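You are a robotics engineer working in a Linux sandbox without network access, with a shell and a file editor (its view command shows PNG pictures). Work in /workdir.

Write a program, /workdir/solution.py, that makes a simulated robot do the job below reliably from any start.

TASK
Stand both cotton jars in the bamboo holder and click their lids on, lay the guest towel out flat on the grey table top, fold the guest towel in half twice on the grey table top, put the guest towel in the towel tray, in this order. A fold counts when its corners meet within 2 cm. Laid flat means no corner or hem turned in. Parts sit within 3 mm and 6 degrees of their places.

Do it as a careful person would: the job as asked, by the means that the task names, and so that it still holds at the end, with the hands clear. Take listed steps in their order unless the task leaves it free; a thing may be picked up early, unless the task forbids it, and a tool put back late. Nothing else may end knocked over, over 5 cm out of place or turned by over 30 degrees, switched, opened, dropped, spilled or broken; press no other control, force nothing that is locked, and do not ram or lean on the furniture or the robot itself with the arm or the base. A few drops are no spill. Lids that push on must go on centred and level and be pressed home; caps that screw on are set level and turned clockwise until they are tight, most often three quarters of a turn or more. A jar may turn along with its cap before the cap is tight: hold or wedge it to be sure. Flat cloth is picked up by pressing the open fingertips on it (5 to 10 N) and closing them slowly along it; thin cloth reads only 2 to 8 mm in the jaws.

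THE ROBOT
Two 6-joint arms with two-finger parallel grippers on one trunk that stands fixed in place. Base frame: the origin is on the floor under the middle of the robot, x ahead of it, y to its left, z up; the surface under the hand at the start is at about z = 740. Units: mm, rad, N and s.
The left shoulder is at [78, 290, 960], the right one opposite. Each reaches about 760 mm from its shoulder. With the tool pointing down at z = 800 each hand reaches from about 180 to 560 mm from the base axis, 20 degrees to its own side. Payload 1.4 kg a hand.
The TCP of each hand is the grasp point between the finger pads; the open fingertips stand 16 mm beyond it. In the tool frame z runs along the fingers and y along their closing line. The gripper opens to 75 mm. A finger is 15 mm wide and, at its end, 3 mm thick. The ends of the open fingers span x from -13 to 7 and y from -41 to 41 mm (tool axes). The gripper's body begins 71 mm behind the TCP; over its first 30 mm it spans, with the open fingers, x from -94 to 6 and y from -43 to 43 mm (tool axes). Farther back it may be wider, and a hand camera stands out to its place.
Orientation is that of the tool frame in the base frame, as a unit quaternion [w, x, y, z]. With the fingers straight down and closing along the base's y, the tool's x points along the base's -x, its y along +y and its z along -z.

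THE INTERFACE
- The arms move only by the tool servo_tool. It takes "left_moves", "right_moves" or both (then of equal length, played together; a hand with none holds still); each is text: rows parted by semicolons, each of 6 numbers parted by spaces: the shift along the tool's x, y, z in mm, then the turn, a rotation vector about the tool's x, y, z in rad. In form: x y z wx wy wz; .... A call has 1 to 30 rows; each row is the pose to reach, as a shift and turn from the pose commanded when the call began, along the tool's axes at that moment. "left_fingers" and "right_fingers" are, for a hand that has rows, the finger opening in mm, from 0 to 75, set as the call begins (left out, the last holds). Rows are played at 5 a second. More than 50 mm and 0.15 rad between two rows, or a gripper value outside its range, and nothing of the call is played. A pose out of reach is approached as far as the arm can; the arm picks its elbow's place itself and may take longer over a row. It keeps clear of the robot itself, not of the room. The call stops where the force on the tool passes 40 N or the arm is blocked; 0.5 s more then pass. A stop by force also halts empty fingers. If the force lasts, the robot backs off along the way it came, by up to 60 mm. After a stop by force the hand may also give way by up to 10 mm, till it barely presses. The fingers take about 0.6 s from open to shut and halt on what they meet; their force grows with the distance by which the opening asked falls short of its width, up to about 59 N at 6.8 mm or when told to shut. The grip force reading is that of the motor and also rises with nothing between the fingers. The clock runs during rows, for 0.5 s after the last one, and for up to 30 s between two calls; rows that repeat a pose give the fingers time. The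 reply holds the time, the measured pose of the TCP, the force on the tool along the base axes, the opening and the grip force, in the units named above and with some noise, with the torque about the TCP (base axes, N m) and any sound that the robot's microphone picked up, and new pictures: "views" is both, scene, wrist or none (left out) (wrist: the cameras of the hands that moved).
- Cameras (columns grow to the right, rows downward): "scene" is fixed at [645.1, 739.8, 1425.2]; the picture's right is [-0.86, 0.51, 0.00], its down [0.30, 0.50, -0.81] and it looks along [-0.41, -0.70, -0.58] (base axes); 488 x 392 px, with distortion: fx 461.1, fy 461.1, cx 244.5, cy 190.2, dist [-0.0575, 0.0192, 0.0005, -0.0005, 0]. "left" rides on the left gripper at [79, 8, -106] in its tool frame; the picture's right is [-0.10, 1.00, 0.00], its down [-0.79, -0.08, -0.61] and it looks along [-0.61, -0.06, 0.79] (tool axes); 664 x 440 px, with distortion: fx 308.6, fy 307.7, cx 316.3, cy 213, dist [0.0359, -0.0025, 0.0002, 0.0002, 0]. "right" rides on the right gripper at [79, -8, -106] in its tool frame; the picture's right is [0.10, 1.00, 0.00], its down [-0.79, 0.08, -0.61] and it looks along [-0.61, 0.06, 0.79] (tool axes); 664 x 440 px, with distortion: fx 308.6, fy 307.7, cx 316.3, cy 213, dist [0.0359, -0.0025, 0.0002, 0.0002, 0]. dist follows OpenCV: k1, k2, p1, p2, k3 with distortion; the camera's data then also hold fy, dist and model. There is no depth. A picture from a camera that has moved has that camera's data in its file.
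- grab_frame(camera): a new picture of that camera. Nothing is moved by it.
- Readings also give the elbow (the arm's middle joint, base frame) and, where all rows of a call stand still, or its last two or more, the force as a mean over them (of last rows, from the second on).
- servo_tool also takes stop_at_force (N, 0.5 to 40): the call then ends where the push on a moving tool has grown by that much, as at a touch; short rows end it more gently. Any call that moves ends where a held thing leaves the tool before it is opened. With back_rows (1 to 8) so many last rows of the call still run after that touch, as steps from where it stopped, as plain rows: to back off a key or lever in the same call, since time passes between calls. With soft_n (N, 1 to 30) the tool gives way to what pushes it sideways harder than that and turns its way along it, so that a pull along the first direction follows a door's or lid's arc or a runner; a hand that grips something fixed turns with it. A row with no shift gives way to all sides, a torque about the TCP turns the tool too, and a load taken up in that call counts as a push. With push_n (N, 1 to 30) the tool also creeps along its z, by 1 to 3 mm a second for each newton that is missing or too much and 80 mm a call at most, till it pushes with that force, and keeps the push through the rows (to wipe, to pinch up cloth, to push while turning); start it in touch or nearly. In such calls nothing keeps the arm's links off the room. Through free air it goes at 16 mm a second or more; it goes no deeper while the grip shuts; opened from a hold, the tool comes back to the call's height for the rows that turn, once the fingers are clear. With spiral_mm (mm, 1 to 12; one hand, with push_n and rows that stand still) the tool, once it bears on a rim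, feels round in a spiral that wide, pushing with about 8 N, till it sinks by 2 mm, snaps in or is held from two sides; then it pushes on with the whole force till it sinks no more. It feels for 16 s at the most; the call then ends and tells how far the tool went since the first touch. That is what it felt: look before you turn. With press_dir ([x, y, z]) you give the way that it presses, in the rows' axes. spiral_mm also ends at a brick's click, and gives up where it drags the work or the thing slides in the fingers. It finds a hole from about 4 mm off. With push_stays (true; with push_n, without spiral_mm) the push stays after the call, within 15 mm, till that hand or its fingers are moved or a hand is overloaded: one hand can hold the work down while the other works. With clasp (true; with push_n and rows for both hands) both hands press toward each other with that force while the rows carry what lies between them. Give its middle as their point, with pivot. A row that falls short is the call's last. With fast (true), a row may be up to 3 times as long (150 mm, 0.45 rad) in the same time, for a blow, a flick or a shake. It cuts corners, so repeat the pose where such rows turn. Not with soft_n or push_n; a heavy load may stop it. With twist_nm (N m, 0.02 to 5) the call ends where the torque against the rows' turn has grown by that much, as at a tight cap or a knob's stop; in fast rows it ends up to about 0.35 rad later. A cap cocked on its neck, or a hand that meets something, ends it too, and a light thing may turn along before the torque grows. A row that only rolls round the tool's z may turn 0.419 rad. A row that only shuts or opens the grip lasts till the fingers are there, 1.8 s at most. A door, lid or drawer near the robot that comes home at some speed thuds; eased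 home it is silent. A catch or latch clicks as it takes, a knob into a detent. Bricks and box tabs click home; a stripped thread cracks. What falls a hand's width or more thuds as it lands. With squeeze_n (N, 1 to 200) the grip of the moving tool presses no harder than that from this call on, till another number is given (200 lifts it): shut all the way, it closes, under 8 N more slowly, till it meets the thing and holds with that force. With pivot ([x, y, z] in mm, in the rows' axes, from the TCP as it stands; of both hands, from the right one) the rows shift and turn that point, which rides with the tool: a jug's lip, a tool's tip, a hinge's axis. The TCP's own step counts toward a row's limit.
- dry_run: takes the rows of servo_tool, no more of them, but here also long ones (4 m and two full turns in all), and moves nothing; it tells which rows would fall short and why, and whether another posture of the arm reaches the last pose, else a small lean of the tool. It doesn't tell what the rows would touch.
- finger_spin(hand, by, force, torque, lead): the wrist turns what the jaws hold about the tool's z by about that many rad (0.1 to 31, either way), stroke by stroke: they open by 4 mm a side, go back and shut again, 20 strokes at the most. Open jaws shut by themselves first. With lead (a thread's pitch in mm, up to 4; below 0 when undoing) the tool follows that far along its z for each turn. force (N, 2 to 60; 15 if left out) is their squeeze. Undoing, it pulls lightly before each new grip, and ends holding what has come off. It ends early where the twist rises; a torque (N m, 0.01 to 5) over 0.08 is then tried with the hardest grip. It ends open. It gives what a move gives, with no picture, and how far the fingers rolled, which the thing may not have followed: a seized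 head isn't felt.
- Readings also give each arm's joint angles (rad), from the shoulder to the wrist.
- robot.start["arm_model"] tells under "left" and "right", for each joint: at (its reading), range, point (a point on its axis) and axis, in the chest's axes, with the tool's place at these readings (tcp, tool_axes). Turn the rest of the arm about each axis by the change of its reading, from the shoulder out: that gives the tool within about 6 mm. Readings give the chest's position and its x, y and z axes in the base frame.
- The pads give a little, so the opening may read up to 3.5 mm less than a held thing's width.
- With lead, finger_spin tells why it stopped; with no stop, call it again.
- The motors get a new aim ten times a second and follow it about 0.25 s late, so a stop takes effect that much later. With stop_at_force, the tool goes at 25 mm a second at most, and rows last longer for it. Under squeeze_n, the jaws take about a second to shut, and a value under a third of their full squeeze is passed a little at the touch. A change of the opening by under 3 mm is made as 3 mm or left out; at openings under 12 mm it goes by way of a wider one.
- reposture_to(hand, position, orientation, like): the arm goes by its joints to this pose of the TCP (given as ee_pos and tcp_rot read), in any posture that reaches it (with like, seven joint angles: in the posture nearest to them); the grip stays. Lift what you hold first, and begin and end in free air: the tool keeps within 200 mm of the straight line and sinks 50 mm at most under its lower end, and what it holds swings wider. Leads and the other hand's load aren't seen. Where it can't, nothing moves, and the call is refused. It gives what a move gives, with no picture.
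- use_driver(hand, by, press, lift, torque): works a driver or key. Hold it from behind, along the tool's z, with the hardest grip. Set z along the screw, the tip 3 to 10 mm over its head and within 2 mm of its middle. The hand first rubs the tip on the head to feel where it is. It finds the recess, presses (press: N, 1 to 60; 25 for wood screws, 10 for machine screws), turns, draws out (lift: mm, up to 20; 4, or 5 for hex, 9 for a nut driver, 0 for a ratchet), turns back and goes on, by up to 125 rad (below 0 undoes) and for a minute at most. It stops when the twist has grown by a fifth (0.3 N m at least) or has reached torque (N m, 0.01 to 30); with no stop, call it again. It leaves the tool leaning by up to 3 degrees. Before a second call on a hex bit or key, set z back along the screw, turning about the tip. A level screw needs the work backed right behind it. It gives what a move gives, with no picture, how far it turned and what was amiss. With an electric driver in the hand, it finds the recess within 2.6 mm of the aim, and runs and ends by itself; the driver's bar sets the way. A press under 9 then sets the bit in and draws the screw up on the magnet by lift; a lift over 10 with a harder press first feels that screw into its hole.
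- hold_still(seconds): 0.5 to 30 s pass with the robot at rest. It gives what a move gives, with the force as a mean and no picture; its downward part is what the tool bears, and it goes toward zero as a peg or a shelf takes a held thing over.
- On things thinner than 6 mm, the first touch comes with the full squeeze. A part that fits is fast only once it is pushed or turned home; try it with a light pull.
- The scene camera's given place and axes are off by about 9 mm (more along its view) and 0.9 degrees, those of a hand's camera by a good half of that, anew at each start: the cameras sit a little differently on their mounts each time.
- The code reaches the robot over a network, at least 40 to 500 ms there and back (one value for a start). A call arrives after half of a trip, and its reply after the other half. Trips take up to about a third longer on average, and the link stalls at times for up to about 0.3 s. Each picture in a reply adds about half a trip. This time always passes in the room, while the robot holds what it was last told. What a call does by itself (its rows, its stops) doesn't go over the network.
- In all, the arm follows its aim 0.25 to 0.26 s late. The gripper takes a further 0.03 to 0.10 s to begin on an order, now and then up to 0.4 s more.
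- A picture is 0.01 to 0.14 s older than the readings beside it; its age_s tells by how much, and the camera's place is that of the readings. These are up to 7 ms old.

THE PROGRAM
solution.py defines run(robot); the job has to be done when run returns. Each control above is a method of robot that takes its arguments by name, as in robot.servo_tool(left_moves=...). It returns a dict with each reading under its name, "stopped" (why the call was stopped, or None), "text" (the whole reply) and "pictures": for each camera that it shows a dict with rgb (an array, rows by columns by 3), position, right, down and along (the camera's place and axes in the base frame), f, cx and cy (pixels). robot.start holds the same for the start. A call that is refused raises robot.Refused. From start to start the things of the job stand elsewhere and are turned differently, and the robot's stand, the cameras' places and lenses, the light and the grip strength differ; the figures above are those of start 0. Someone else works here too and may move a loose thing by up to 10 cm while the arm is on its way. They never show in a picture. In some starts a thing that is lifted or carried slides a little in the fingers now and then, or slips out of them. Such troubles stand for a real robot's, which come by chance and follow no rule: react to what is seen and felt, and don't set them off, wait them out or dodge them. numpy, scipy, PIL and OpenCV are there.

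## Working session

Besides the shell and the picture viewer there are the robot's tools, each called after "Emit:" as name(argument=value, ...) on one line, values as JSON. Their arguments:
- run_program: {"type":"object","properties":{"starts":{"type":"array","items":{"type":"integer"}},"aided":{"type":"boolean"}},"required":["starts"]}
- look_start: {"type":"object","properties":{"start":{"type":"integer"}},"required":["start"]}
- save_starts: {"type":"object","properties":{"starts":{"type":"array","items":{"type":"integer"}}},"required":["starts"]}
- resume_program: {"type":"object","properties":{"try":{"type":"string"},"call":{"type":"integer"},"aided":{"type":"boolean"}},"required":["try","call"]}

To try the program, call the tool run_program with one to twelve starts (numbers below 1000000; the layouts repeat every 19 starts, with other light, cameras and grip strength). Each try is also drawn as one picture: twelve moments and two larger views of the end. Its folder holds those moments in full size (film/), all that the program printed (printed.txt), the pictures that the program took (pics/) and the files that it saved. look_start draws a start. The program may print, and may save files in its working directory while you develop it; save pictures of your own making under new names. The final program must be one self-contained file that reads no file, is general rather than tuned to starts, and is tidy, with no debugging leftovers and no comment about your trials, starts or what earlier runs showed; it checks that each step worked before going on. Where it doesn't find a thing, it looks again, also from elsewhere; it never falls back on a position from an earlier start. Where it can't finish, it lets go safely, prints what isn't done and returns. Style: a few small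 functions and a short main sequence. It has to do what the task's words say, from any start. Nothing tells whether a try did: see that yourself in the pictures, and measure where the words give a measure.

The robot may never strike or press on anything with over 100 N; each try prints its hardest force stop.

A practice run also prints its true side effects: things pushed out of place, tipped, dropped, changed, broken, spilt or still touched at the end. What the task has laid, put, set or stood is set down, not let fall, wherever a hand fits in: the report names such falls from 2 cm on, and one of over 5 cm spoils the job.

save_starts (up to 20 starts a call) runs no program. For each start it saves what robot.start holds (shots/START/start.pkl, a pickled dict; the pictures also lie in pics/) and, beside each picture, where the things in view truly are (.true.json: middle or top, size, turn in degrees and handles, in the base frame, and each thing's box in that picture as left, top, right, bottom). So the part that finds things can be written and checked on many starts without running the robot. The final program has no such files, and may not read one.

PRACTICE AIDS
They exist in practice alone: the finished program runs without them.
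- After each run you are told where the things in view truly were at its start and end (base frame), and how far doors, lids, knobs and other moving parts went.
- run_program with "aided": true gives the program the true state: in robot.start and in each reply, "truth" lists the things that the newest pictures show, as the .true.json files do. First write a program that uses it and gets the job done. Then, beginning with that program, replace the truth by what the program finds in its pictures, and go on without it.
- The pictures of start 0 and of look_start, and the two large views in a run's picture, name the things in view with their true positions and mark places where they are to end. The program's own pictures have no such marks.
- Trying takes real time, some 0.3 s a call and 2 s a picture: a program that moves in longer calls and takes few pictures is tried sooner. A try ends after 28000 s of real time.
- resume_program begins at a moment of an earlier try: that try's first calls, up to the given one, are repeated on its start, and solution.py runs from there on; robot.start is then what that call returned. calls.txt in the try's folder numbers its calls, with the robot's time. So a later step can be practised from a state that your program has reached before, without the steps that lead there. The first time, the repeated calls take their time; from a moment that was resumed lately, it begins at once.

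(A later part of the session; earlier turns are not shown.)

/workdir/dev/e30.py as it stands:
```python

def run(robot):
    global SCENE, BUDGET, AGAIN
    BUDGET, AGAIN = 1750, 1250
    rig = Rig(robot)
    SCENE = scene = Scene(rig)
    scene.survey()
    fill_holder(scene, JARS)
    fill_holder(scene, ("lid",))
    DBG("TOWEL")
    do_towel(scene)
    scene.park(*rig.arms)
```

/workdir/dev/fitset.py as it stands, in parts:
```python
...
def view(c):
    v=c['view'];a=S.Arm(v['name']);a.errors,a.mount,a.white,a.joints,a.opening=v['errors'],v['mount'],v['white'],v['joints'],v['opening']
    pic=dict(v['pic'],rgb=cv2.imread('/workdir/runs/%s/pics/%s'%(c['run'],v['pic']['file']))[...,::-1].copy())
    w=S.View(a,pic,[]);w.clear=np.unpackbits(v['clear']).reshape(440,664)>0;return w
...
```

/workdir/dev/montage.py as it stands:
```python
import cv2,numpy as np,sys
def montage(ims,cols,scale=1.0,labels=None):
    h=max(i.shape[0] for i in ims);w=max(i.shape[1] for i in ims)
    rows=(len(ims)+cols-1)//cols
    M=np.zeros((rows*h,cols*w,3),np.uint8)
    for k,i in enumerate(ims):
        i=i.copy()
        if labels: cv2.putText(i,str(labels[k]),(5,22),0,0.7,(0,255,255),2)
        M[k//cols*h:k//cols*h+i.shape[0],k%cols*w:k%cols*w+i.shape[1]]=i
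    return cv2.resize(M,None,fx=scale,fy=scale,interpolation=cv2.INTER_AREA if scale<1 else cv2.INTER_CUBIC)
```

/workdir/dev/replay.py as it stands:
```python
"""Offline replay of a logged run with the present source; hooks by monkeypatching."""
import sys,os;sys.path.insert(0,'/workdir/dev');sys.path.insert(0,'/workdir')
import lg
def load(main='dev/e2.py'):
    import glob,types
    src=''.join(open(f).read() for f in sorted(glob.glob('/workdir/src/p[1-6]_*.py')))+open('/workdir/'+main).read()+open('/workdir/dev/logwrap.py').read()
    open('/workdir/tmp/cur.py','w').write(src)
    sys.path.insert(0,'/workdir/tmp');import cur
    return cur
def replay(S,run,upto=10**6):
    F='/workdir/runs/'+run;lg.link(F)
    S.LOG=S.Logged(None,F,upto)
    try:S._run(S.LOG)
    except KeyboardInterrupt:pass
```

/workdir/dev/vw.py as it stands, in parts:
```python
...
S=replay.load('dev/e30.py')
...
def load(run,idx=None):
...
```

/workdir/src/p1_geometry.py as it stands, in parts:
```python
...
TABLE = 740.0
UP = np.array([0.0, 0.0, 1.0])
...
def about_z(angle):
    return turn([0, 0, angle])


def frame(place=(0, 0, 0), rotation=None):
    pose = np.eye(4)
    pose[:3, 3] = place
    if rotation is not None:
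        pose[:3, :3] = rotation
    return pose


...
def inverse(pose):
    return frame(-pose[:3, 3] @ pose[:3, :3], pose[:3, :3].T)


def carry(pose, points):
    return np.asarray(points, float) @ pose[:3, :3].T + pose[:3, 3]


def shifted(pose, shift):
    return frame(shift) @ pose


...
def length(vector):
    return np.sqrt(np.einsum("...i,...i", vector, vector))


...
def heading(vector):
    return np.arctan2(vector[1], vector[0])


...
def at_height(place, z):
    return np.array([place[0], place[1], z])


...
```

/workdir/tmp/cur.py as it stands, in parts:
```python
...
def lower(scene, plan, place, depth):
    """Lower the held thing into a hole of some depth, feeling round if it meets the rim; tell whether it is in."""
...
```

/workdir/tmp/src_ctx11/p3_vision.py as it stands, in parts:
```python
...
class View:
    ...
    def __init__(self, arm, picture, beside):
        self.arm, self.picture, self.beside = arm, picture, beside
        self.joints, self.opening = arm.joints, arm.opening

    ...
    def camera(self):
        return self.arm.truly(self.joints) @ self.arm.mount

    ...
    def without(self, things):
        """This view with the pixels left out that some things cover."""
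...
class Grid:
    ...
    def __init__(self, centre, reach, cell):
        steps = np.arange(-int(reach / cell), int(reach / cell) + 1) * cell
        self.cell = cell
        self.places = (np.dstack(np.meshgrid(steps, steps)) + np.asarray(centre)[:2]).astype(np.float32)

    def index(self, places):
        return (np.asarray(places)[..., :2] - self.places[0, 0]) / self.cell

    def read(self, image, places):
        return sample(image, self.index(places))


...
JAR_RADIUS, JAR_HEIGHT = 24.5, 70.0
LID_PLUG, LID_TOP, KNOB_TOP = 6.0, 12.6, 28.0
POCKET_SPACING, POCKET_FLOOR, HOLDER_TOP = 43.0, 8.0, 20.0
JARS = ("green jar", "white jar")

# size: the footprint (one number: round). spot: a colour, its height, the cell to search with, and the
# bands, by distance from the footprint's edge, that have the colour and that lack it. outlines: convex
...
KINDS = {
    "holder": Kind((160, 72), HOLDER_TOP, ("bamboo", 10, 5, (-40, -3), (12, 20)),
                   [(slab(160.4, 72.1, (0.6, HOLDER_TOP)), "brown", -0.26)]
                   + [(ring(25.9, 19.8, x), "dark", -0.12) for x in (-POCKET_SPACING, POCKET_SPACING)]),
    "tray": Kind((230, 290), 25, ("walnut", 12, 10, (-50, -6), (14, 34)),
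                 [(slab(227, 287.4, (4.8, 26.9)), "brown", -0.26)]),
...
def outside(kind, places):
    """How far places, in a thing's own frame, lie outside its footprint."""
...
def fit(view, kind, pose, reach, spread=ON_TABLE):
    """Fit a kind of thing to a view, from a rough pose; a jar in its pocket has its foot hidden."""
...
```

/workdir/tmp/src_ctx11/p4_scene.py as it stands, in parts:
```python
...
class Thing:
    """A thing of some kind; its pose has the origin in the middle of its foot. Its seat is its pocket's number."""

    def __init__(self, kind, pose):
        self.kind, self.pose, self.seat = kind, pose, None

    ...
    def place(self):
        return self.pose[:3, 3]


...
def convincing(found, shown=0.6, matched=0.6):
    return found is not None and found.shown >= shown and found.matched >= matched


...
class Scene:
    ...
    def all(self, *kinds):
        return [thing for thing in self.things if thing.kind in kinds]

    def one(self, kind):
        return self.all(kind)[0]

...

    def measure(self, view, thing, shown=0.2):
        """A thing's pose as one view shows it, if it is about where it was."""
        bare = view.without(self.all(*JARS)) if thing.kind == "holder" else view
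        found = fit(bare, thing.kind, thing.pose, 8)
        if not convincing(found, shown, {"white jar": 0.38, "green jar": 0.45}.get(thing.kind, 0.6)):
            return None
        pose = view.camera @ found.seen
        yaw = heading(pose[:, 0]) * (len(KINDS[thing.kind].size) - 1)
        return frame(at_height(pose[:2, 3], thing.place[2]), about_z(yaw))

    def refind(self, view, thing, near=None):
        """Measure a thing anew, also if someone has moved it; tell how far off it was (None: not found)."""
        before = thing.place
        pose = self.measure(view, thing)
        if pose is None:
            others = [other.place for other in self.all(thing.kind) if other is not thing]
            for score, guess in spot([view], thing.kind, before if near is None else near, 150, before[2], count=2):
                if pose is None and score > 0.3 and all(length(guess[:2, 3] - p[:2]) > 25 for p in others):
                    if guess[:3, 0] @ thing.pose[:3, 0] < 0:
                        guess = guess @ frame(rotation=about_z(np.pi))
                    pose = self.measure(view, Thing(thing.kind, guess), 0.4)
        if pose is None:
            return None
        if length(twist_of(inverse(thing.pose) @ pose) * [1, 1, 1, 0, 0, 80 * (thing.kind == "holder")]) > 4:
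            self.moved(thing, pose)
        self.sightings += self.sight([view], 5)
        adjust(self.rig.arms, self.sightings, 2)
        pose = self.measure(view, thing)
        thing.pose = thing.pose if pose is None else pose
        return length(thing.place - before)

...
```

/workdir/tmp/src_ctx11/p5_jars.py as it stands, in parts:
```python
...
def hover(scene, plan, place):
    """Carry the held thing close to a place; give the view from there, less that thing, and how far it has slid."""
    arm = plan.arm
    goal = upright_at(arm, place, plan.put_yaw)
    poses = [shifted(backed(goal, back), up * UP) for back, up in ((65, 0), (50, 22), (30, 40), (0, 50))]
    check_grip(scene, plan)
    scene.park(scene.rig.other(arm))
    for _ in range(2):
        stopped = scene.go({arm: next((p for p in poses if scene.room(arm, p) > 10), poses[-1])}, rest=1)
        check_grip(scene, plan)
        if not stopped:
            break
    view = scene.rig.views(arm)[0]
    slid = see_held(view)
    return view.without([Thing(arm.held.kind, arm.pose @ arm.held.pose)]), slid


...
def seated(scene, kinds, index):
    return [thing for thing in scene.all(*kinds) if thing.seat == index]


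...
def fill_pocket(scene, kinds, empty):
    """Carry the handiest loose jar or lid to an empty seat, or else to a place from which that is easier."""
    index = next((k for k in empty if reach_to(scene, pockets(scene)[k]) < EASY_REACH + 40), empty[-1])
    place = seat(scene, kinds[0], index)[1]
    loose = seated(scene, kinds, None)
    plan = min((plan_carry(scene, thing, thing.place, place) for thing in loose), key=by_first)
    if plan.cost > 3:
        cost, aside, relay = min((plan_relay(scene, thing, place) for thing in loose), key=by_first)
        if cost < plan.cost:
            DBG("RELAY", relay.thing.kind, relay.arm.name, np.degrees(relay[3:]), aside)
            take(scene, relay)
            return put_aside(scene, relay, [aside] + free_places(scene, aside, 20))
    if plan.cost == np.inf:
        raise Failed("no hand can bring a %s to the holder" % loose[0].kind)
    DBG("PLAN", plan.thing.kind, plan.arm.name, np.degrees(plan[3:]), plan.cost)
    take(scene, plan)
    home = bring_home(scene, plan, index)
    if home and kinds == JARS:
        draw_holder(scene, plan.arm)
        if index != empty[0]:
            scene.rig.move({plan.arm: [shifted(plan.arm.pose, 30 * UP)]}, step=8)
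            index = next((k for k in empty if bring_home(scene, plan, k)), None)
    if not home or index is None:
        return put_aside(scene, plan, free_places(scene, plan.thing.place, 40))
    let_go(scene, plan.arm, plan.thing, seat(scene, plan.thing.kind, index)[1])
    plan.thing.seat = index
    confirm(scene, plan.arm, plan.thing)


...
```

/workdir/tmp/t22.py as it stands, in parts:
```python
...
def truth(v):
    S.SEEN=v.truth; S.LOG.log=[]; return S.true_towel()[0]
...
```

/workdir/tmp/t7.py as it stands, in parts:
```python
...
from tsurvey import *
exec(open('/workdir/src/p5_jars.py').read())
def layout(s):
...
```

```bash
cd /workdir; sed -n 421,820p src/p6_towel.py
```

```text
    return corner.place + PINCH_INSET * corner.inward


def trail(scene, station, arm):
    """Lift the towel by what one hand holds, and draw it out across the station."""
    end = station_points(station, arm.side * (LONG / 2 + 10), -40)
    starts = [station_points(station, -arm.side * across, -40) for across in range(280, -200, -20)]
    start = next(place for place in starts if scene.gap(at_height(place, TABLE)[None]) > 80
                 and carrying(scene, arm, at_height(place, TABLE + 490)) is not None)
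    bring(scene, {arm: [at_height((arm.place[:2] + start) / 2, TABLE + 300), at_height(start, TABLE + 490)]}, rest=2)
    bring(scene, {arm: [at_height(end, TABLE + max(40, 490 - length(start - end)))]})
    DBG("trailed", arm.opening, TRUE(arm))


def span_of(arms):
    return length(fingertips(arms[0].pose) - fingertips(arms[1].pose))


def spread(scene, station):
    """Lift the towel by both hands, stretch it between them and lay it down; tell where they let go."""
    arms = scene.rig.arms
    span = max(span_of(arms) - 20, 220)
    bring(scene, {arm: laying_way(station, arm, span)[:1] for arm in arms})
    while span < 490 and span - span_of(arms) < 20 and all(holds(arm) for arm in arms):
        span += 35
        bring(scene, {arm: laying_way(station, arm, span)[:1] for arm in arms}, step=12)
    span = span_of(arms)
    DBG("taut", span, [a.opening for a in arms], TRUE(*arms))
    bring(scene, {arm: laying_way(station, arm, span) for arm in arms})
    held = np.array([fingertips(arm.pose)[:2] for arm in arms])
    release(scene, *arms, opening=50)
    return held


def likely_corners(cloth, fresh):
    """Places to pinch, the likeliest to be a true corner first; a fresh heap is best taken where it sticks out."""
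    def promise(corner):
        return corner.flaw if corner.flaw < 2.5 and not fresh else 15 - length(corner.place - cloth.middle) / 30

    return [spot_on(corner) for corner in sorted(cloth.corners, key=promise)] + [cloth.middle]


def spread_from_heap(scene, station, spots, **options):
    """Hang the towel by one corner, take what then trails last, which is a corner too, and spread it by both."""
    if not pinch_first(scene, [{arm: place} for place in spots
                               for arm in sorted(scene.rig.arms, key=lambda arm: arm.distance(place))], **options):
        return None
    one, two = sorted(scene.rig.arms, key=holds, reverse=True)
    trail(scene, station, one)
    if not holds(one):
        return None
    cloth = see_towel(scene, station_points(station, two.side * 110, -40))
    corners = sorted(cloth.corners, key=lambda corner: corner.flaw - length(corner.place - one.place[:2]) / 12)
    return spread(scene, station) if pinch_first(scene, [{two: spot_on(corner)} for corner in corners]) else None


def spread_from_peak(scene, station, cloth, held):
    """The towel lies doubled along its diagonal: spread it by the upper free corner and that one's far neighbour."""
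    choices = []
    for peak in cloth.corners:
        other = held[length(held - peak.place).argmax()]
        if peak.flaw < 5 and off_segment(peak.place, *held) > 110:
            leg = max((about_z(angle)[:2, :2] @ peak.inward for angle in (-np.pi / 4, np.pi / 4)),
                      key=lambda leg: leg @ (other - peak.place))
            corner = cloth.corner_near(other, 75)
            places = sorted([spot_on(peak), other if corner is None else spot_on(corner)],
                            key=lambda place: -place @ left_of(station.away))
            DBG("peak", peak.place, peak.flaw, "shows %.3f" % cloth.edge_shows(peak.place, leg))
            choices.append((peak.flaw - 200 * cloth.edge_shows(peak.place, leg), dict(zip(scene.rig.arms, places))))
    return spread(scene, station) if pinch_first(scene, [choice for _, choice in sorted(choices, key=by_first)]) else None


def near_hem(cloth, station):
    """The ends of the towel's near side, if that is long and straight and the towel lies mostly open behind it."""
    box = cloth.box(station.away)
    along = unit(box[3] - box[2])
    course = unit(np.roll(cloth.outline, -3, 0) - np.roll(cloth.outline, 3, 0))
    side = cloth.outline[(course @ along > 0.85) & ((cloth.outline - box[2]) @ left_of(along) < 45)]
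    if cloth.share < 0.55 or len(side) < 140 or np.ptp(side @ along) < 325:
        return None
    ends = side[[(side @ along).argmin(), (side @ along).argmax()]]
    corners = [cloth.corner_near(end, 15, 4) for end in ends]
    return np.array([end if corner is None else corner.place for end, corner in zip(ends, corners)])


def spread_from_side(scene, station, ends, inward):
    """Pinch the top layer near both ends of a side, and spread the towel by these."""
    places = [end + 32 * (arm.side * unit(ends[1] - ends[0]) + inward) for arm, end in zip(scene.rig.arms, ends)]
    if pinch_first(scene, [dict(zip(scene.rig.arms, places))]):
        spread(scene, station)


def spread_from_hem(scene, station, ends):
    """Take the near hem by its ends, let the towel hang out and lay it down again."""
    span = length(ends[1] - ends[0]) - 2 * GRIP_INSET
    ways = {arm: laying_way(station, arm, span) for arm in scene.rig.arms}
    grips = plan_hem(scene, ends, {arm: way[[0, -1]] for arm, way in ways.items()}, station.away)
    if grips is None or not (grasp(scene, grips) or any(holds(arm) for arm in grips)):
        spread_from_side(scene, station, ends, left_of(unit(ends[1] - ends[0])))
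    elif all(holds(arm) for arm in grips):
        bring(scene, {arm: way[:1] for arm, way in ways.items()}, grips, rest=2)
        DBG("hanging", HANG(), TRUE(*ways))
        bring(scene, ways, grips)
        release(scene, *ways)


def flat_corners(cloth, station):
    """The towel's four corners, if it lies flat with its long sides across."""
    corners = [cloth.corner_near(place, 30, 4.5) for place in cloth.box(station.away)]
    if any(corner is None for corner in corners):
        return None
    places = np.array([corner.place for corner in corners])
    sides = length(places[[0, 2, 0, 1]] - places[[1, 3, 2, 3]])
    DBG("sides", sides, "share %.2f" % cloth.share, places.round().tolist())
    return places if cloth.share > 0.94 and (abs(sides - [LONG, LONG, SHORT, SHORT]) < [20, 20, 14, 14]).all() else None


def hands_off(scene):
    """Set down whatever cloth the hands still hold, and take them off it."""
    arms = [arm for arm in scene.rig.arms if holds(arm)]
    if arms:
        bring(scene, {arm: [at_height(fingertips(arm.pose), TABLE + 30)] for arm in arms})
    arms = [arm for arm in scene.rig.arms if arm.opening < 25]
    if arms:
        release(scene, *arms, opening=50)


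def lay_flat(scene, station, near, open_corner=None):
    """Spread the towel till it lies flat where it can be folded, and tell its corners."""
    held, hem_tries = None, 0
    if open_corner is not None:
        spots = [open_corner.place + inset * open_corner.axes.sum(0) for inset in (38, 55)]
        held, near = spread_from_heap(scene, station, spots, height=12, most=11), station.middle
    for count in range(ROUNDS):
        hands_off(scene)
        cloth = find_towel(scene, near); LIMIT()
        corners, ends, strip = flat_corners(cloth, station), near_hem(cloth, station), neat(cloth, station.away, STRIP)
        DBG("ROUND", count, "share %.2f" % cloth.share, "hem", ends is not None and ends.round().tolist())
        if corners is not None and plan_folds(scene, corners):
            return corners
        if ends is not None and hem_tries < 6:
            spread_from_hem(scene, station, ends)
            held, hem_tries = None, hem_tries + 1
        elif strip is not None and count % 3 == 0:
            spread_from_side(scene, station, strip[:2], unit(strip[2] - strip[0]))
            held = None
        elif held is not None and length(held[0] - held[1]) > 365:
            spread_from_peak(scene, station, cloth, held)
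            held = None
        else:
            held, hem_tries = spread_from_heap(scene, station, likely_corners(cloth, count == 0)), 0
        near = station.middle
    raise Failed("the towel would not lie flat")


# ---------------------------------------------------------------- folding the towel and putting it away

ROUNDS = 40
WING = 0.92
# A fold: how far from its corner the end is held, how high it is lifted, how far that draws the other end
# nearer, and the way down to that end in two stages, each after a look: how far short of it, and how high.
Fold = namedtuple("Fold", "inset top draw stages")
FIRST = Fold(GRIP_INSET, 165, 100, [[(115, 140), (60, 95), (32, 60)], [(10, 30), (0, 14)]])
SECOND = Fold(70, 230, 140, [[(192, 190), (132, 140)], [(77, 85)], [(46, 50), (26, 24)]])
STRIP, PACKET = (428, 150), (212, 152)
# The inner layer of the second fold comes out longer, so the first fold sets it back by so much at the end
# that will be lifted, and forward by so much at the other.
SET_BACK, SET_FORWARD = 13, 6
# The folded towel is pinched so far from its open end and from its hems, and the fingers shut in these steps.
PACKET_PINCH, PACKET_OPENINGS = (56, 63), [75, 55, 35, 0]
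# The hand's way when it lays the folded towel in the tray: how far from the tray's middle, how high, and the
# most and the least that it leans, so that the open end is laid outward.
TRAY_WAY = [(140, 215, 0.6, -0.3), (135, 160, 0.6, -0.3), (70, 115, 0.6, 0), (5, 75, 0.6, 0.3),
            (-30, 62, 0.6, 0.6), (-33, 24, 0.6, 0.6), (-33, 16, 0.15, 0.15)]
Move = namedtuple("Move", "cost arm grip goal")
# The corner where the four layers lie free, and the ways from there along the hems and along the open end.
OpenCorner = namedtuple("OpenCorner", "place axes")


def corner_again(view, place, axes, height):
    """Where a corner is now, as one view shows it near where it should be; None if it isn't there."""
    seen = Cloth([view], place, height).corner_at(place, np.array(axes))
    DBG("again", view.arm.name, place, seen is not None and np.array(axes) @ (seen - place))
    return seen


def plan_folds(scene, corners):
    """The grips for the first fold, and the way that the second one will go; None if either is out of reach."""
    away = left_of(unit(corners[3] - corners[2]))
    goals = {arm: [at_height(end - arm.side * GRIP_INSET * left_of(away) + deep * away, TABLE + height)
                   for deep, height in ((0, FIRST.top), (SHORT - FIRST.draw, 14))]
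             for arm, end in zip(scene.rig.arms, corners[2:])}
    first = plan_hem(scene, corners[2:], goals, away)
    second = first and plan_second_fold(scene, np.r_[corners[2:] + (SHORT - FIRST.draw) * away, corners[2:] + 40 * away])
    return second and (first, second.grip.inward)


def fold_once(scene, corners):
    """Lift the near hem, which draws the far one nearer, and lay it on that; tell the second fold's way, or None."""
    arms = scene.rig.arms
    grips, onward = plan_folds(scene, corners)
    if not grasp(scene, grips):
        return None
    bring(scene, {arm: [at_height(grip.edge, TABLE + FIRST.top)] for arm, grip in grips.items()}, grips, step=18)
    far = corners[:2] + FIRST.draw * unit(corners[2:] - corners[:2])
    for stage in FIRST.stages:
        DBG("stage", TRUE(*arms))
        along = unit(far[1] - far[0])
        far = [corner_again(view, place, (view.arm.side * along, -left_of(along)), 3)
               for view, place in zip(scene.rig.views(*arms), far)]
        if any(place is None for place in far):
            return None
        along = unit(far[1] - far[0])
        goals = [end + arm.side * FIRST.inset * along - in_jaws(arm) * left_of(along)
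                 + (SET_BACK if arm.side * along @ onward > 0 else SET_FORWARD) * onward for arm, end in zip(arms, far)]
        bring(scene, {arm: [at_height(goal - short * left_of(along), TABLE + height) for short, height in stage]
                      for arm, goal in zip(arms, goals)}, grips, step=15)
    DBG("over", TRUE(*arms))
    brought = all(holds(arm) for arm in arms)
    curls = {arm: tips_at(at_height(goal + (in_jaws(arm) - 12) * left_of(along), TABLE + 6), arm.aim[:3, :3])
             for arm, goal in zip(arms, goals)}
    release(scene, *arms)
    if not brought:
        return None
    pat(scene, curls)
    return onward


def in_jaws(arm):
    """How much of a hem lies beyond the fingertips; it is more when they hold it doubled."""
    return 11 if arm.opening < 3 else 28


def plan_second_fold(scene, strip, onward=np.zeros(2)):
    """The easiest way to lay one end of a strip, given by its corners with the hems' first, on the other."""
    plans = []
    for start, end in (strip[:2], strip[1::-1]):
        along = unit(end - start)
        across = left_of(along) * np.sign(left_of(along) @ (strip[2] - strip[0]))
        goal = end - SECOND.draw * along
        lift = along @ onward >= 0 and plan_lift(scene, OpenCorner(goal, np.array([-along, across])))
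        for arm in scene.rig.arms if lift else ():
            for grip in itertools.islice(plan_bite(scene, arm, start, SECOND.inset * across, along, 2), 5):
                top, end = (carrying(scene, arm, at_height(place + grip.aside, TABLE + height), grip)
                            for place, height in ((start + 40 * along, SECOND.top), (goal - 22 * along, 24)))
                if top is None or end is None:
                    break
                plans.append(Move(np.arccos(-end[2, 2]) + 2 * slant(grip, end) + lift.cost, arm, grip, goal))
    return min(plans, key=by_first, default=None)


def fold_again(scene, strip, onward):
    """Lay one end of the folded towel on the other; tell whether it got there."""
    plan = plan_second_fold(scene, strip, onward)
    if plan is None:
        DBG("no second fold")
        return False
    rig, (_, arm, grip, goal) = scene.rig, plan
    scene.park(rig.other(arm))
    if not grasp(scene, {arm: grip}):
        return False
    bring(scene, {arm: [at_height(grip.edge + ahead * grip.inward, TABLE + height)
                        for ahead, height in ((25, 100), (40, SECOND.top))]}, {arm: grip}, step=18)
    for stage in SECOND.stages:
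        DBG("stage", arm.opening, TRUE(arm))
        seen = corner_again(rig.views(arm)[0], goal, (-grip.inward, unit(grip.aside)), 11)
        goal = goal if seen is None else seen
        bring(scene, {arm: [at_height(goal + WING * grip.aside - short * grip.inward, TABLE + height)
                            for short, height in stage]}, {arm: grip}, step=15)
    DBG("over", arm.opening, TRUE(arm), 'lean %.0f' % np.degrees(np.arccos(-arm.pose[2, 2])))
    brought = holds(arm)
    rig.stay([arm], 3, fingers=28)
    rig.move({arm: [shifted(arm.aim, at_height(0.4 * up * grip.inward, up)) for up in (15, 35, 70)]}, step=10)
    return brought


def neat(cloth, away, size):
    """The corners of the rectangle round the folded towel, if it fills that and has about a size."""
    box = cloth.box(away)
    sides = np.sort(length(box[0] - box[1:3]))[::-1]
    fill = cloth.share * LONG * SHORT / sides.prod()
    DBG("box", box.round().tolist(), sides, "fill %.2f" % fill, REL(away))
    return box if fill > 0.82 and (abs(sides - size) < [24, 19]).all() else None


def open_corner(box, toward_it):
    """That corner of the rectangle round the folded towel which lies most in a direction."""
    at = (box @ toward_it).argmax()
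    return OpenCorner(box[at], unit(box[np.argsort(-length(box - box[at]))[1:3]] - box[at]))


def fold_twice(scene, station, corners):
    """Fold the flat towel twice, looking at each fold; tell its open corner, if there is one, and whether it is neat."""
    onward = fold_once(scene, corners)
    if onward is None:
        return None, False
    DBG("FOLD1")
    strip = neat(see_towel(scene, corners[2:].mean(0) + 115 * station.away, 8), station.away, STRIP)
    if strip is None or not fold_again(scene, strip, onward):
        return None, False
    DBG("FOLD2")
    cloth = see_towel(scene, strip.mean(0), 12)
    corner = open_corner(cloth.box(station.away), onward + station.away)
    CLOSE(corner)
    return corner, neat(cloth, station.away, PACKET) is not None


def into_tray(scene, arm, lie, spin, tilt, aside):
    """The poses that lay the hanging towel in the tray, its closed end first; None if they are out of reach."""
    middle, way = scene.one("tray").place[:2] + aside * left_of(lie), []
    for ahead, height, most, least in TRAY_WAY:
        pose = tips_at(at_height(middle + ahead * lie, TABLE + height), aimed(heading(lie) + spin, tilt))
        way.append(leaned(scene, arm, pose, lie, np.arange(most, least - 0.01, -0.3)))
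        if way[-1] is None:
            return None
    return way


def plan_lift(scene, corner, further=0):
    """The hand and pinch that take the folded towel near its open corner, and their way into the tray."""
    tray, inward, (deep, wide) = scene.one("tray"), corner.axes[0], np.add(PACKET_PINCH, further)
    arm = min(scene.rig.arms, key=lambda arm: arm.distance(tray.place))
    place, aside = corner.place + [deep, wide] @ corner.axes, left_of(inward) @ corner.axes[1] * (wide - PACKET[1] / 2)
    lies = sorted((tray.pose[:2, 1], -tray.pose[:2, 1]), key=lambda lie: lie @ (tray.place - arm.foot)[:2])
    for tilt, spin in itertools.product(CLOTH_TILTS[:11], (np.pi / 2, -np.pi / 2)):
        pose = tips_at(at_height(place, TABLE + 9), aimed(heading(inward) + spin, tilt))
        grip = Grip(abs(tilt), [pose] * len(PACKET_OPENINGS), PACKET_OPENINGS, 9, heading(inward) + spin, tilt)
        for lie in lies if fits(scene, arm, grip) else ():
            way = into_tray(scene, arm, lie, spin, tilt, aside)
            if way:
                return Move(abs(tilt), arm, grip, way)
    return None


def pick_up(scene, corner):
    """Pinch the folded towel till the jaws hold all four layers; tell the plan for that, or None."""
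    for further in ((0, 0), (5, 12), (10, 24)):
        plan = plan_lift(scene, corner, further)
        if plan is None:
            DBG("no lift")
            continue
        scene.park(scene.rig.other(plan.arm))
        if grasp(scene, {plan.arm: plan.grip}) and plan.arm.opening > FOUR_LAYERS:
            return plan
        smooth_out(scene, plan.arm, plan.grip.poses[0], (35, 55, 73))
        DBG("put back", REL())
    return None


def put_away(scene, corner):
    """Carry the folded towel into the tray; tell its open corner, and whether it lies within the rim and still neat."""
    rig, tray = scene.rig, scene.one("tray")
    scene.search(tray)
    plan = pick_up(scene, corner)
    if plan is None:
        return corner, False
    _, arm, grip, way = plan
    bring(scene, {arm: [at_height(fingertips(grip.poses[0])[:2] + ahead * corner.axes[0], TABLE + height)
                        for ahead, height in ((40, 100), (60, 215))]}, {arm: grip}, step=18)
    DBG("hanging", arm.opening, REL())
    rig.move({arm: arm.swing(arm.aim, way[0])}, step=22, rest=4)
    rig.move({arm: way[1:-2]}, step=15)
    rig.move({arm: way[-2:]}, step=8)
    DBG("down", arm.opening, REL())
    outward = unit((fingertips(way[-1]) - fingertips(way[0]))[:2])
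    smooth_out(scene, arm, way[-1], (35, 55, 70), 0.3 * outward)
    DBG("TRAY")
    cloth = see_towel(scene, tray.place[:2], 18)
    beyond = outside("tray", carry(inverse(tray.pose), np.insert(cloth.outline, 2, 0, -1))).max()
    corner = open_corner(cloth.box(outward), outward + left_of(outward) * (left_of(corner.axes[0]) @ corner.axes[1]))
    DBG("beyond", beyond)
    CLOSE(corner)
    return corner, neat(cloth, outward, PACKET) is not None and beyond < 0


def do_towel(scene):
    """Flatten and fold the towel and put it in the tray, beginning anew wherever a step comes out wrong."""
    heap = scene.one("towel")
    scene.things.remove(heap)
    near, corner = heap.place[:2], None
    for _ in range(8):
        station = find_station(scene)
        corner, good = fold_twice(scene, station, lay_flat(scene, station, near, corner))
        if good:
            corner, good = put_away(scene, corner)
        if good and ENOUGH():
            return
        near = station.middle
    raise Failed("the towel would not fold neatly")
```

```bash
cd /workdir; cat dev/vw.py; cat dev/logwrap.py; cat dev/sum.py; sed -n 1,60p runs/052_start34/dbg.txt | cut -c1-220
```

```text
"""views of a logged run, with the calibration saved at its end"""
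import sys,os,pickle;sys.path.insert(0,'/workdir/dev')
import replay,lg,numpy as np,cv2
from montage import montage
S=replay.load('dev/e30.py')
np.set_printoptions(precision=1,suppress=True,linewidth=200)
def load(run,idx=None):
    F='/workdir/runs/'+run;L=lg.link(F);S.LOG=S.Logged(None,F,0);rig,sc=S.restore(run);views=[];seen=dict(S.SEEN)
    for i,(_,_,r) in enumerate(L):
        for t in r.get('truth') or []: seen[t['name']]=t
        if r.get('pictures') and 'left_ee_pos' in r and (idx is None or i in idx):
            rig.note(r)
            for a in rig.arms:
                p=r['pictures'].get(a.name)
                if p and p.get('file'): v=S.View(a,dict(p,rgb=lg.rgb(F,p)),rig.other(a).body());v.i=i;v.truth=dict(seen);views.append(v)
    return sc,views


# ---------------------------------------------------------------- DEV ONLY
import pickle, time, traceback, os, glob
np.set_printoptions(precision=1, suppress=True, linewidth=200)
def _load(folder):
    L = pickle.load(open(folder + '/log.pkl', 'rb'))
    return L
def _pics(folder, r):
    r = dict(r)
    if r.get('pictures'):
        r['pictures'] = {k: dict(v, rgb=cv2.imread('%s/pics/%s' % (folder, v['file']))[..., ::-1].copy()) for k, v in r['pictures'].items()}
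    return r
class Logged:
    def __init__(s, robot, folder=None, upto=0):
        s.robot = robot; s.log = []; s.n = 0; s.folder = folder; s.old = _load(folder)[:upto + 1] if folder else []
        s.Refused = robot.Refused if robot else ValueError; s.t0 = time.time()
        s.start = _pics(folder, s.old[0][2]) if folder else robot.start
        s.keep('start', {}, s.start)
    def keep(s, name, k, r):
        r = dict(r); s.last = r
        if r.get('pictures'):
            if len(s.log) < len(s.old): r['pictures'] = s.old[len(s.log)][2]['pictures']
            else:
                r['pictures'] = {c: dict({a: b for a, b in p.items() if a != 'rgb'}, sum=int(p['rgb'][::7, ::7].sum())) for c, p in r['pictures'].items()}
        s.log.append((name, k, r))
    def __getattr__(s, name):
        def call(**k):
            if len(s.log) < len(s.old): r = _pics(s.folder, s.old[len(s.log)][2])
            elif s.robot is None: raise KeyboardInterrupt
            else: r = getattr(s.robot, name)(**k)
            s.keep(name, k, r); return r
        return call
    def save(s): pickle.dump(s.log, open('log.pkl', 'wb'))
_run = run
def run(robot):
    global LOG
    LOG = Logged(robot, *RESUME)
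    try: _run(LOG)
    except Exception as e: open('err.txt', 'w').write(traceback.format_exc()); print(repr(e)[:100], [f.name for f in traceback.extract_tb(e.__traceback__)][2:8])
    finally: LOG.save(); 'SCENE' in globals() and save_state(); print('calls', len(LOG.log), 'clock', LOG.last.get('clock'), 'real %.0f' % (time.time() - LOG.t0))
RESUME = ()
def DBG(*a):
    with open('dbg.txt', 'a') as f: print('[%d]' % (len(LOG.log) - 1), *['%.1f' % x if isinstance(x, float) else x for x in a], file=f)
def NEWS():
    r = LOG.last
    return {k: r[k] for k in r if k not in LOG.start and k not in ('truth',) and 'mean force' not in k and 'joints allow' not in k and 'so far' not in k} or ''
def true_towel():
    """the towel's own corners, in the program's frame"""
    seen = dict(SEEN)
    for _, _, r in LOG.log:
        for t in r.get('truth') or []: seen[t['name']] = t
    if 'guest towel' not in seen or 'towel tray' not in seen or 'bamboo holder' not in seen: return None
    A = np.array([seen[n]['centre'][:2] for n in ('bamboo holder', 'towel tray')]); B = np.array([SCENE.one(k).place[:2] for k in ('holder', 'tray')])
    R = about_z(heading(B[1] - B[0]) - heading(A[1] - A[0]))
    return (np.array(seen['guest towel']['own_corners']) - np.r_[A.mean(0), 0]) @ R.T + np.r_[B.mean(0), 0], seen['guest towel']['lies_open']
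def TRUE(*arms):
    t = true_towel()
    if t is None: return ''
    return ' '.join([str(t[0].round().astype(int).tolist()).replace(' ', ''), str(t[1])] + ['%s%s' % (a.name[0], str(fingertips(a.pose).round().astype(int).tolist()).replace(' ', '')) for a in arms])
def SHOW(views, cloth):
    g = cloth.grid; tot = 0; w = 1e-6
    for v in views:
        im = []
        for c in range(3):
            x, s = v.from_above(v.picture['rgb'][..., c] / v.arm.white[c], g, TABLE + 2); im.append(x)
        tot = tot + np.dstack(im) * s[..., None] ** 8; w = w + s[..., None] ** 8
    im = np.ascontiguousarray(np.clip(tot / w * 210, 0, 255).astype(np.uint8)[..., ::-1])
    for p, h in zip(cloth.outline, cloth.hidden): im[tuple(g.index(p).round().astype(int).clip(0, len(im) - 1)[::-1])] = (255, 0, 255) if h else (0, 0, 0)
    im = np.ascontiguousarray(im.swapaxes(0, 1)[::-1, ::-1])
    px = lambda p: (len(im) - 1 - g.index(p)[::-1]).round().astype(int).tolist()
    for c in cloth.corners:
        cv2.line(im, px(c.place), px(c.place + 45 * c.inward), (0, 255, 255), 1); cv2.putText(im, '%.1f' % c.flaw, px(c.place - 25 * c.inward), 0, 0.4, (0, 0, 0))
    t = true_towel()
    if t:
        for k, p in enumerate(t[0]): cv2.circle(im, px(p), 2, (0, 0, 255), -1); cv2.putText(im, str(k), px(p + 6), 0, 0.4, (0, 0, 255))
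    cv2.imwrite('top_%03d.png' % (len(LOG.log) - 1), im)
    DBG('seen', len(views), 'views', TRUE())
def variant(table):
    for k in range(1000):
        try: os.mkdir('/workdir/tmp/queue/%d' % k)
        except FileExistsError: continue
        print('variant', k, table[k % len(table)]); DBG('variant', table[k % len(table)]); return table[k % len(table)]
def restore(run):
    """scene as at the end of a logged run, from its saved state"""
    global SCENE
    st = pickle.load(open('/workdir/runs/%s/state.pkl' % run, 'rb'))
    rig = Rig(LOG); SCENE = Scene(rig)
    for a, d in zip(rig.arms, st['arms']): a.errors, a.mount, a.white = d
    for k, p, s in st['things']: t = Thing(k, p); t.seat = s; SCENE.things.append(t)
    global SEEN; SEEN = st['truth']
    return rig, SCENE
SEEN = {}
def save_state(path='state.pkl'):
    seen = dict(SEEN)
    for _, _, r in LOG.log:
        for t in r.get('truth') or []: seen[t['name']] = t
    pickle.dump(dict(arms=[(a.errors, a.mount, a.white) for a in SCENE.rig.arms], things=[(t.kind, t.pose, t.seat) for t in SCENE.things], truth=seen), open(path, 'wb'))
def SNAP(tag, *arms):
    r = LOG.grab_frame(camera='scene')
    p = r['pictures']['scene']
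    cv2.imwrite('snap_%03d_%s.png' % (len(LOG.log) - 1, tag), p['rgb'][..., ::-1])
    DBG(tag, TRUE(*arms))
def REL(away=None):
    t = true_towel()
    if t is None: return ''
    T = t[0]; o = T[np.argmin(T[:, 2])]
    d = lambda a, b: int(round(length((T[a] - T[b])[:2])))
    return 'REL %s short %d %d long %d %d diag %d %d open %.2f' % (str([[int(round(v)) for v in (p - [o[0], o[1], 740])] for p in T]).replace(' ', ''), d(0, 1), d(2, 3), d(1, 2), d(0, 3), d(0, 2), d(1, 3), t[1])
def HANG():
    t = true_towel()
    if t is None: return ''
    T = t[0]; top = np.argsort(-T[:, 2])[:2]
    return 'lengths %s' % [int(length(T[k] - T[k ^ 1])) for k in sorted(top, key=lambda k: -T[k, 1])]
class TimeUp(Exception): pass
BUDGET, AGAIN = 1e9, 0
def LIMIT():
    if time.time() - LOG.t0 > BUDGET: raise TimeUp
def ENOUGH():
    DBG('SUCCESS'); return time.time() - LOG.t0 > AGAIN
def snap(tag, arm):
    if not SNAPS: return
    r = LOG.grab_frame(camera=arm.name)
    cv2.imwrite('snap_%03d_%s.png' % (len(LOG.log), tag), r['pictures'][arm.name]['rgb'][..., ::-1])
SNAPS = True
def view_from(scene, place, direction, distance=250):
    best = None
    for arm in scene.rig.arms:
        for swerve in np.radians(np.arange(-105, 106, 15)):
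            pose = scene.viewpoint(arm, place, distance, swerve)
            if pose is not None:
                off = unit((pose @ arm.mount)[:3, 3] - place)
                score = off @ unit(at_height(direction, 1.6))
                if best is None or score > best[0]: best = score, arm, pose, off
    if best is None: return None
    _, arm, pose, off = best
    scene.park(scene.rig.other(arm))
    v = scene.look({arm: pose}, room=60, fingers=75)[0]
    DBG('CLOSE', arm.name, 'place', place, 'dir', 100 * direction, 'off', 100 * off, 'cam', twist_of(v.camera).round(5).tolist(), TRUE())
    return v
def CLOSE(corner):
    DBG('CORNER', corner.place.round(1).tolist(), corner.axes.round(3).tolist())
    view_from(SCENE, at_height(corner.place + [70, 50] @ corner.axes, TABLE + 12), np.array([1e-3, 0]), 250)
    view_from(SCENE, at_height(corner.place + [0, 30] @ corner.axes, TABLE + 12), -2 * unit([1, 0.5] @ corner.axes), 220)
"""python3 dev/sum.py RUN: one line of rounds and the fold numbers for each start"""
import sys,glob,re,os
for d in sorted(glob.glob('/workdir/runs/%s_start*'%sys.argv[1]),key=lambda d:int(d.split('start')[-1])):
    if not os.path.exists(d+'/dbg.txt'): continue
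    s=int(d.split('start')[-1]);out='== %d (L%d) '%(s,s%19);last=''
    for l in open(d+'/dbg.txt'):
        m=re.match(r'\[(\d+)\] (.*)',l)
        if not m: continue
        c,t=m.groups()
        if t.startswith('variant'): out+='v'+t[8:]+' '
        if t.startswith('TOWEL'): out+='T@%s '%c
        if t.startswith('ROUND'): out+='%s%s '%(t.split()[3][1:] if t.split()[3][0]=='0' else t.split()[3],'' if t.endswith('False') else 'H')
        if t.startswith(('FOLD','TRAY')): last=t
        if t.startswith('box') and len(sys.argv)<3: out+='\n   [%s] %s %s'%(c,last,re.sub(r' +',' ',t[t.index(']]')+2:]))+' '
        elif t.startswith('box'): out+='<%s %s> '%(last,max(map(int,re.findall(r'\d+',t[t.index('short'):t.index('open') if last!='FOLD1' else t.index('long')]))) if 'short' in t else '')
        if t.startswith(('SUCCESS','no second','no lift','DROPPED','STOPPED')): out+='*'+t[:9]+'* '
    print(out)
[0] variant 40
[18] PLAN white jar left [ 50.  -38.7 -19.8] 2.4
[21] take white jar 1.5 [403.6 246.1 740. ]
[23] take white jar 0.3 [403.7 246.3 740. ]
[24] at grip [-0.4 -0.5  0.1]
[27] held white jar [ 0.7 -0.3 -0.9] [-0.4  0.9 -4.9] 0.47
[27] support holder 2.4 [688.2  38.  740. ]
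[29] down False [1.2 0.1 0.1] [ 7.9 -2.6  1.2]
[29] pull [-43.9 -20.4   0. ]
[33] held white jar [ 0.8 -0.2 -0.9] [ 0.2  0.5 22.9] 0.45
[33] support holder 9.7 [649.8  25.6 740. ]
[35] down True [ 0.  -0.8 10.3] [ 4.5 -3.  -1. ]
[37] held white jar [0. 0. 0.] [0. 0. 0.] 0.40
[38] spiral [ 3.9 -6.6 -6.4] [-0.1  0.1 11.1] {'the left tool went since the first touch': [-5.9, -0.5, -1.4]}
[39] down False [ -2.5  -1.1 -16.7] [ 6.1 -3.4  8.8]
[42] holder None
[42] confirm False
[45] confirm [-1.3 -0.   0. ]
[45] PLAN green jar left [ 30.  -26.2 -21.9] 1.0
[48] take green jar 1.4 [379.3 142.2 740. ]
[50] take green jar 0.7 [378.7 141.9 740. ]
[51] at grip [-2.3 -0.6 -0.5]
[53] DROPPED 21.2 {'stopped in row 9 (left hand)': 'the held thing left the tool; the commanded pose is now the measured one'}
[55] lost
[57] PLAN green jar left [ 30.  -23.5 -22.1] 1.9
[59] take green jar 5.0 [560.   88.3 740. ]
[61] take green jar None [560.   88.3 740. ]
[62] lost
[64] PLAN green jar left [ 30.  -22.8 -22.1] 1.9
[66] take green jar 6.9 [558.2  92.4 740. ]
[68] take green jar None [558.2  92.4 740. ]
[69] lost
[75] PLAN green jar left [ 30.  -23.3 -22.1] 1.9
[77] take green jar 10.2 [555.8  91.9 740. ]
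[79] take green jar None [555.8  91.9 740. ]
[80] lost
[82] PLAN green jar left [ 30.  -22.8 -22.1] 1.9
[84] take green jar None [563.1  88.  740. ]
[84] lost
[86] PLAN green jar left [ 30.  -22.8 -22.1] 1.9
[88] take green jar 6.4 [557.8  92.6 740. ]
[90] take green jar None [557.8  92.6 740. ]
[91] lost
[93] PLAN green jar left [ 30.  -22.9 -22.1] 1.9
[95] take green jar 6.6 [558.   92.9 740. ]
[97] take green jar None [558.   92.9 740. ]
[98] lost
[100] PLAN green jar left [ 30.  -22.3 -22.1] 1.9
[102] take green jar 2.8 [561.1  91.7 740. ]
[104] take green jar None [561.1  91.7 740. ]
[105] lost
[107] PLAN green jar left [ 30.  -23.1 -22.1] 1.9
[109] take green jar 11.3 [553.   94.6 740. ]
[111] take green jar None [553.   94.6 740. ]
[112] lost
[116] PLAN green jar left [ 30.  -22.1 -22.1] 1.9
[118] take green jar None [565.5  94.4 740. ]
[118] lost
[122] PLAN green jar left [ 30.  -22.1 -22.1] 1.9
[124] take green jar None [565.   94.9 740. ]
```

```bash
cd /workdir; cp -r src tmp/src_ctx12; python3 - <<'E'
import re
p='src/p4_scene.py';s=open(p).read()
old=s[s.index("    def measure(self, view, thing, shown=0.2):"):s.index("    def refind(self")]
new='''    def footings(self, view, thing):
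        """The poses that look like a thing's own from a view: a loose one may have dropped onto the holder or a jar."""
        if thing.kind not in LOOSE or thing.seat is not None:
            return [thing.pose]
        holder, ray = self.one("holder"), thing.place + UP * KINDS[thing.kind].height / 2 - view.camera[:3, 3]
        sunk = POCKET_FLOOR + (JAR_HEIGHT - LID_PLUG) * (thing.kind == "lid")
        poses = [shifted(thing.pose, ray * (TABLE + z - thing.place[2]) / ray[2]) for z in (0, HOLDER_TOP, sunk)]
        on_table, on_top, in_seat = (carry(inverse(holder.pose), pose[:3, 3]) for pose in poses)
        borne = [True, outside("holder", on_top) < 8, length(abs(in_seat[:2]) - [POCKET_SPACING, 0]) < 10]
        return list(itertools.compress(poses, borne))

    def measure(self, view, thing, shown=0.2):
        """A thing's pose as one view shows it, if it is about where it was."""
        bare, best = view.without(self.all(*JARS)) if thing.kind == "holder" else view, (0, None)
        for guess in self.footings(view, thing):
            found = fit(bare, thing.kind, guess, 8)
            if convincing(found, shown, {"white jar": 0.38, "green jar": 0.45}.get(thing.kind, 0.6)):
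                pose = view.camera @ found.seen
                yaw = heading(pose[:, 0]) * (len(KINDS[thing.kind].size) - 1)
                best = max(best, (found.matched, frame(at_height(pose[:2, 3], guess[2, 3]), about_z(yaw))), key=by_first)
        return best[1]

'''
s=s.replace(old,new)
s=s.replace("pose = self.measure(view, Thing(thing.kind, guess), 0.4)","pose = self.measure(view, Thing(thing.kind, guess, thing.seat), 0.4)")
s=s.replace('''    def __init__(self, kind, pose):
        self.kind, self.pose, self.seat = kind, pose, None''','''    def __init__(self, kind, pose, seat=None):
        self.kind, self.pose, self.seat = kind, pose, seat''')
s=s.replace("on_table, on_top, in_seat = (carry(inverse(holder.pose), pose[:3, 3]) for pose in poses)","on_top, in_seat = (carry(inverse(holder.pose), pose[:3, 3]) for pose in poses[1:])")
open(p,'w').write(s)
p='src/p3_vision.py';s=open(p).read()
s=s.replace('''JARS = ("green jar", "white jar")
''','''JARS = ("green jar", "white jar")
LOOSE = JARS + ("lid",)
''')
open(p,'w').write(s)
E
cat > tmp/t40.py <<'E'
import sys;sys.path.insert(0,'/workdir/dev')
from vw import *
sc,views=load(sys.argv[1],range(int(sys.argv[2]),int(sys.argv[3])))
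kind=sys.argv[4]
t=sc.one(kind);print(t.place, sc.one('holder').place)
for v in views:
    tr=[x for n,x in v.truth.items() if kind.split()[0] in n.lower() or (kind=='green jar' and 'sage' in n)]
    t.pose=S.frame(S.at_height(t.place,740))
    out=[]
    for g in sc.footings(v,t):
        f=S.fit(v,kind,g,8)
        out.append((g[2,3], None if f is None else ((v.camera@f.seen)[:3,3].round(1).tolist(),round(f.shown,2),round(f.matched,2))))
    print(v.i,v.arm.name,out)
print([(n,x['centre']) for n,x in v.truth.items()])
E
python3 tmp/t40.py 052_start34 54 80 "green jar"; grep -n "DROPPED" runs/0[2-5]*/dbg.txt | cut -c1-90
```

```text
[563.2  87.7 740. ] [602.5  46.7 740. ]
57 left [(np.float64(740.0), ([563.8, 89.1, 740.8], np.float64(1.0), np.float64(0.31))), (np.float64(760.0), ([554.0, 92.7, 760.8], np.float64(1.0), np.float64(0.8)))]
59 left [(np.float64(740.0), ([570.3, 85.8, 740.2], np.float64(1.0), np.float64(0.3))), (np.float64(760.0), ([554.1, 91.5, 759.2], np.float64(1.0), np.float64(0.86)))]
61 left [(np.float64(740.0), ([553.3, 94.7, 744.0], np.float64(1.0), np.float64(0.34))), (np.float64(760.0), ([555.3, 94.1, 758.3], np.float64(1.0), np.float64(0.7)))]
64 left [(np.float64(740.0), ([563.3, 88.6, 741.0], np.float64(1.0), np.float64(0.5))), (np.float64(760.0), ([554.1, 92.1, 760.8], np.float64(1.0), np.float64(0.85)))]
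66 left [(np.float64(740.0), ([568.7, 88.9, 742.4], np.float64(1.0), np.float64(0.2))), (np.float64(760.0), ([555.0, 94.3, 759.3], np.float64(1.0), np.float64(0.77)))]
68 left [(np.float64(740.0), ([554.4, 93.5, 742.9], np.float64(1.0), np.float64(0.29))), (np.float64(760.0), ([555.2, 93.5, 758.5], np.float64(1.0), np.float64(0.68)))]
71 left [(np.float64(740.0), ([563.2, 87.9, 740.7], np.float64(1.0), np.float64(0.41))), (np.float64(760.0), ([554.9, 92.2, 759.6], np.float64(1.0), np.float64(0.89)))]
73 left [(np.float64(740.0), ([565.8, 96.6, 740.9], np.float64(1.0), np.float64(0.66))), (np.float64(760.0), ([554.6, 92.6, 759.2], np.float64(1.0), np.float64(0.94)))]
75 left [(np.float64(740.0), ([561.7, 82.8, 741.0], np.float64(1.0), np.float64(0.5))), (np.float64(760.0), ([556.5, 93.2, 759.8], np.float64(1.0), np.float64(0.93)))]
77 left [(np.float64(740.0), ([569.5, 89.7, 744.2], np.float64(1.0), np.float64(0.26))), (np.float64(760.0), ([554.6, 92.5, 759.4], np.float64(1.0), np.float64(0.78)))]
79 left [(np.float64(740.0), ([552.6, 95.0, 741.2], np.float64(1.0), np.float64(0.3))), (np.float64(760.0), ([555.4, 93.9, 758.4], np.float64(1.0), np.float64(0.66)))]
runs/036_start0/dbg.txt:5:[26] DROPPED 20.2 {'stopped in row 8 (left hand)': 'the held thi
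runs/036_start10/dbg.txt:23:[51] DROPPED 0.0 
runs/036_start13/dbg.txt:18:[46] DROPPED 0.0 {'stopped in row 6 (left hand)': 'the held th
runs/036_start7/dbg.txt:49:[85] DROPPED 33.7 
runs/052_start34/dbg.txt:23:[53] DROPPED 21.2 {'stopped in row 9 (left hand)': 'the held tTraceback (most recent call last):
  File "/workdir/tmp/t40.py", line 14, in <module>
    print([(n,x['centre']) for n,x in v.truth.items()])
              ~^^^^^^^^^^
KeyError: 'centre'
```

```bash
cd /workdir; python3 - <<'E'
p='src/p5_jars.py';s=open(p).read()
s=s.replace('''    loose = seated(scene, kinds, None)
    plan = min''','''    loose = seated(scene, kinds, None)
    loose = [thing for thing in loose if thing.place[2] > TABLE + 1] or loose
    plan = min''')
s=s.replace("poses[-1])}, rest=1)\n        check_grip","poses[-1])}, step=23, rest=1)\n        check_grip")
open(p,'w').write(s)
E
grep -n "step=23" src/p5_jars.py; cat dev/cal.py; cat dev/replay.py; python3 dev/cal.py 052 2>&1 | cut -c1-250 | tail -30
```

```text
174:        stopped = scene.go({arm: next((p for p in poses if scene.room(arm, p) > 10), poses[-1])}, step=23, rest=1)
"""python3 dev/cal.py RUN..: fitted things against the truth, and the arms' errors"""
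import sys,glob,pickle,numpy as np
np.set_printoptions(precision=1,suppress=True,linewidth=200)
for a in sys.argv[1:]:
  for d in sorted(glob.glob('/workdir/runs/'+a)):
    st=pickle.load(open(d+'/state.pkl','rb'));T=st['truth'];out=d.split('/')[-1]+' '
    for k,n in (('table','grey table top'),('holder','bamboo holder'),('tray','towel tray')):
        p=[t for t in st['things'] if t[0]==k]
        if p and n in T:
            P=p[0][1];c=T[n].get('centre',T[n].get('top'));dy=(np.degrees(np.arctan2(P[1,0],P[0,0]))-T[n]['yaw']+90)%180-90
            out+='%s %s %.1f  '%(k,(P[:2,3]-c[:2]).round(),dy)
    print(out)
    for e,m,w in st['arms']: print('     ',np.degrees(e[:6]),e[6:9],np.degrees(e[9:12]),e[12:]*1000,m[:3,3])
"""Offline replay of a logged run with the present source; hooks by monkeypatching."""
import sys,os;sys.path.insert(0,'/workdir/dev');sys.path.insert(0,'/workdir')
import lg
def load(main='dev/e2.py'):
    import glob,types
    src=''.join(open(f).read() for f in sorted(glob.glob('/workdir/src/p[1-6]_*.py')))+open('/workdir/'+main).read()+open('/workdir/dev/logwrap.py').read()
    open('/workdir/tmp/cur.py','w').write(src)
    sys.path.insert(0,'/workdir/tmp');import cur
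    return cur
def replay(S,run,upto=10**6):
    F='/workdir/runs/'+run;lg.link(F)
    S.LOG=S.Logged(None,F,upto)
    try:S._run(S.LOG)
    except KeyboardInterrupt:pass
```

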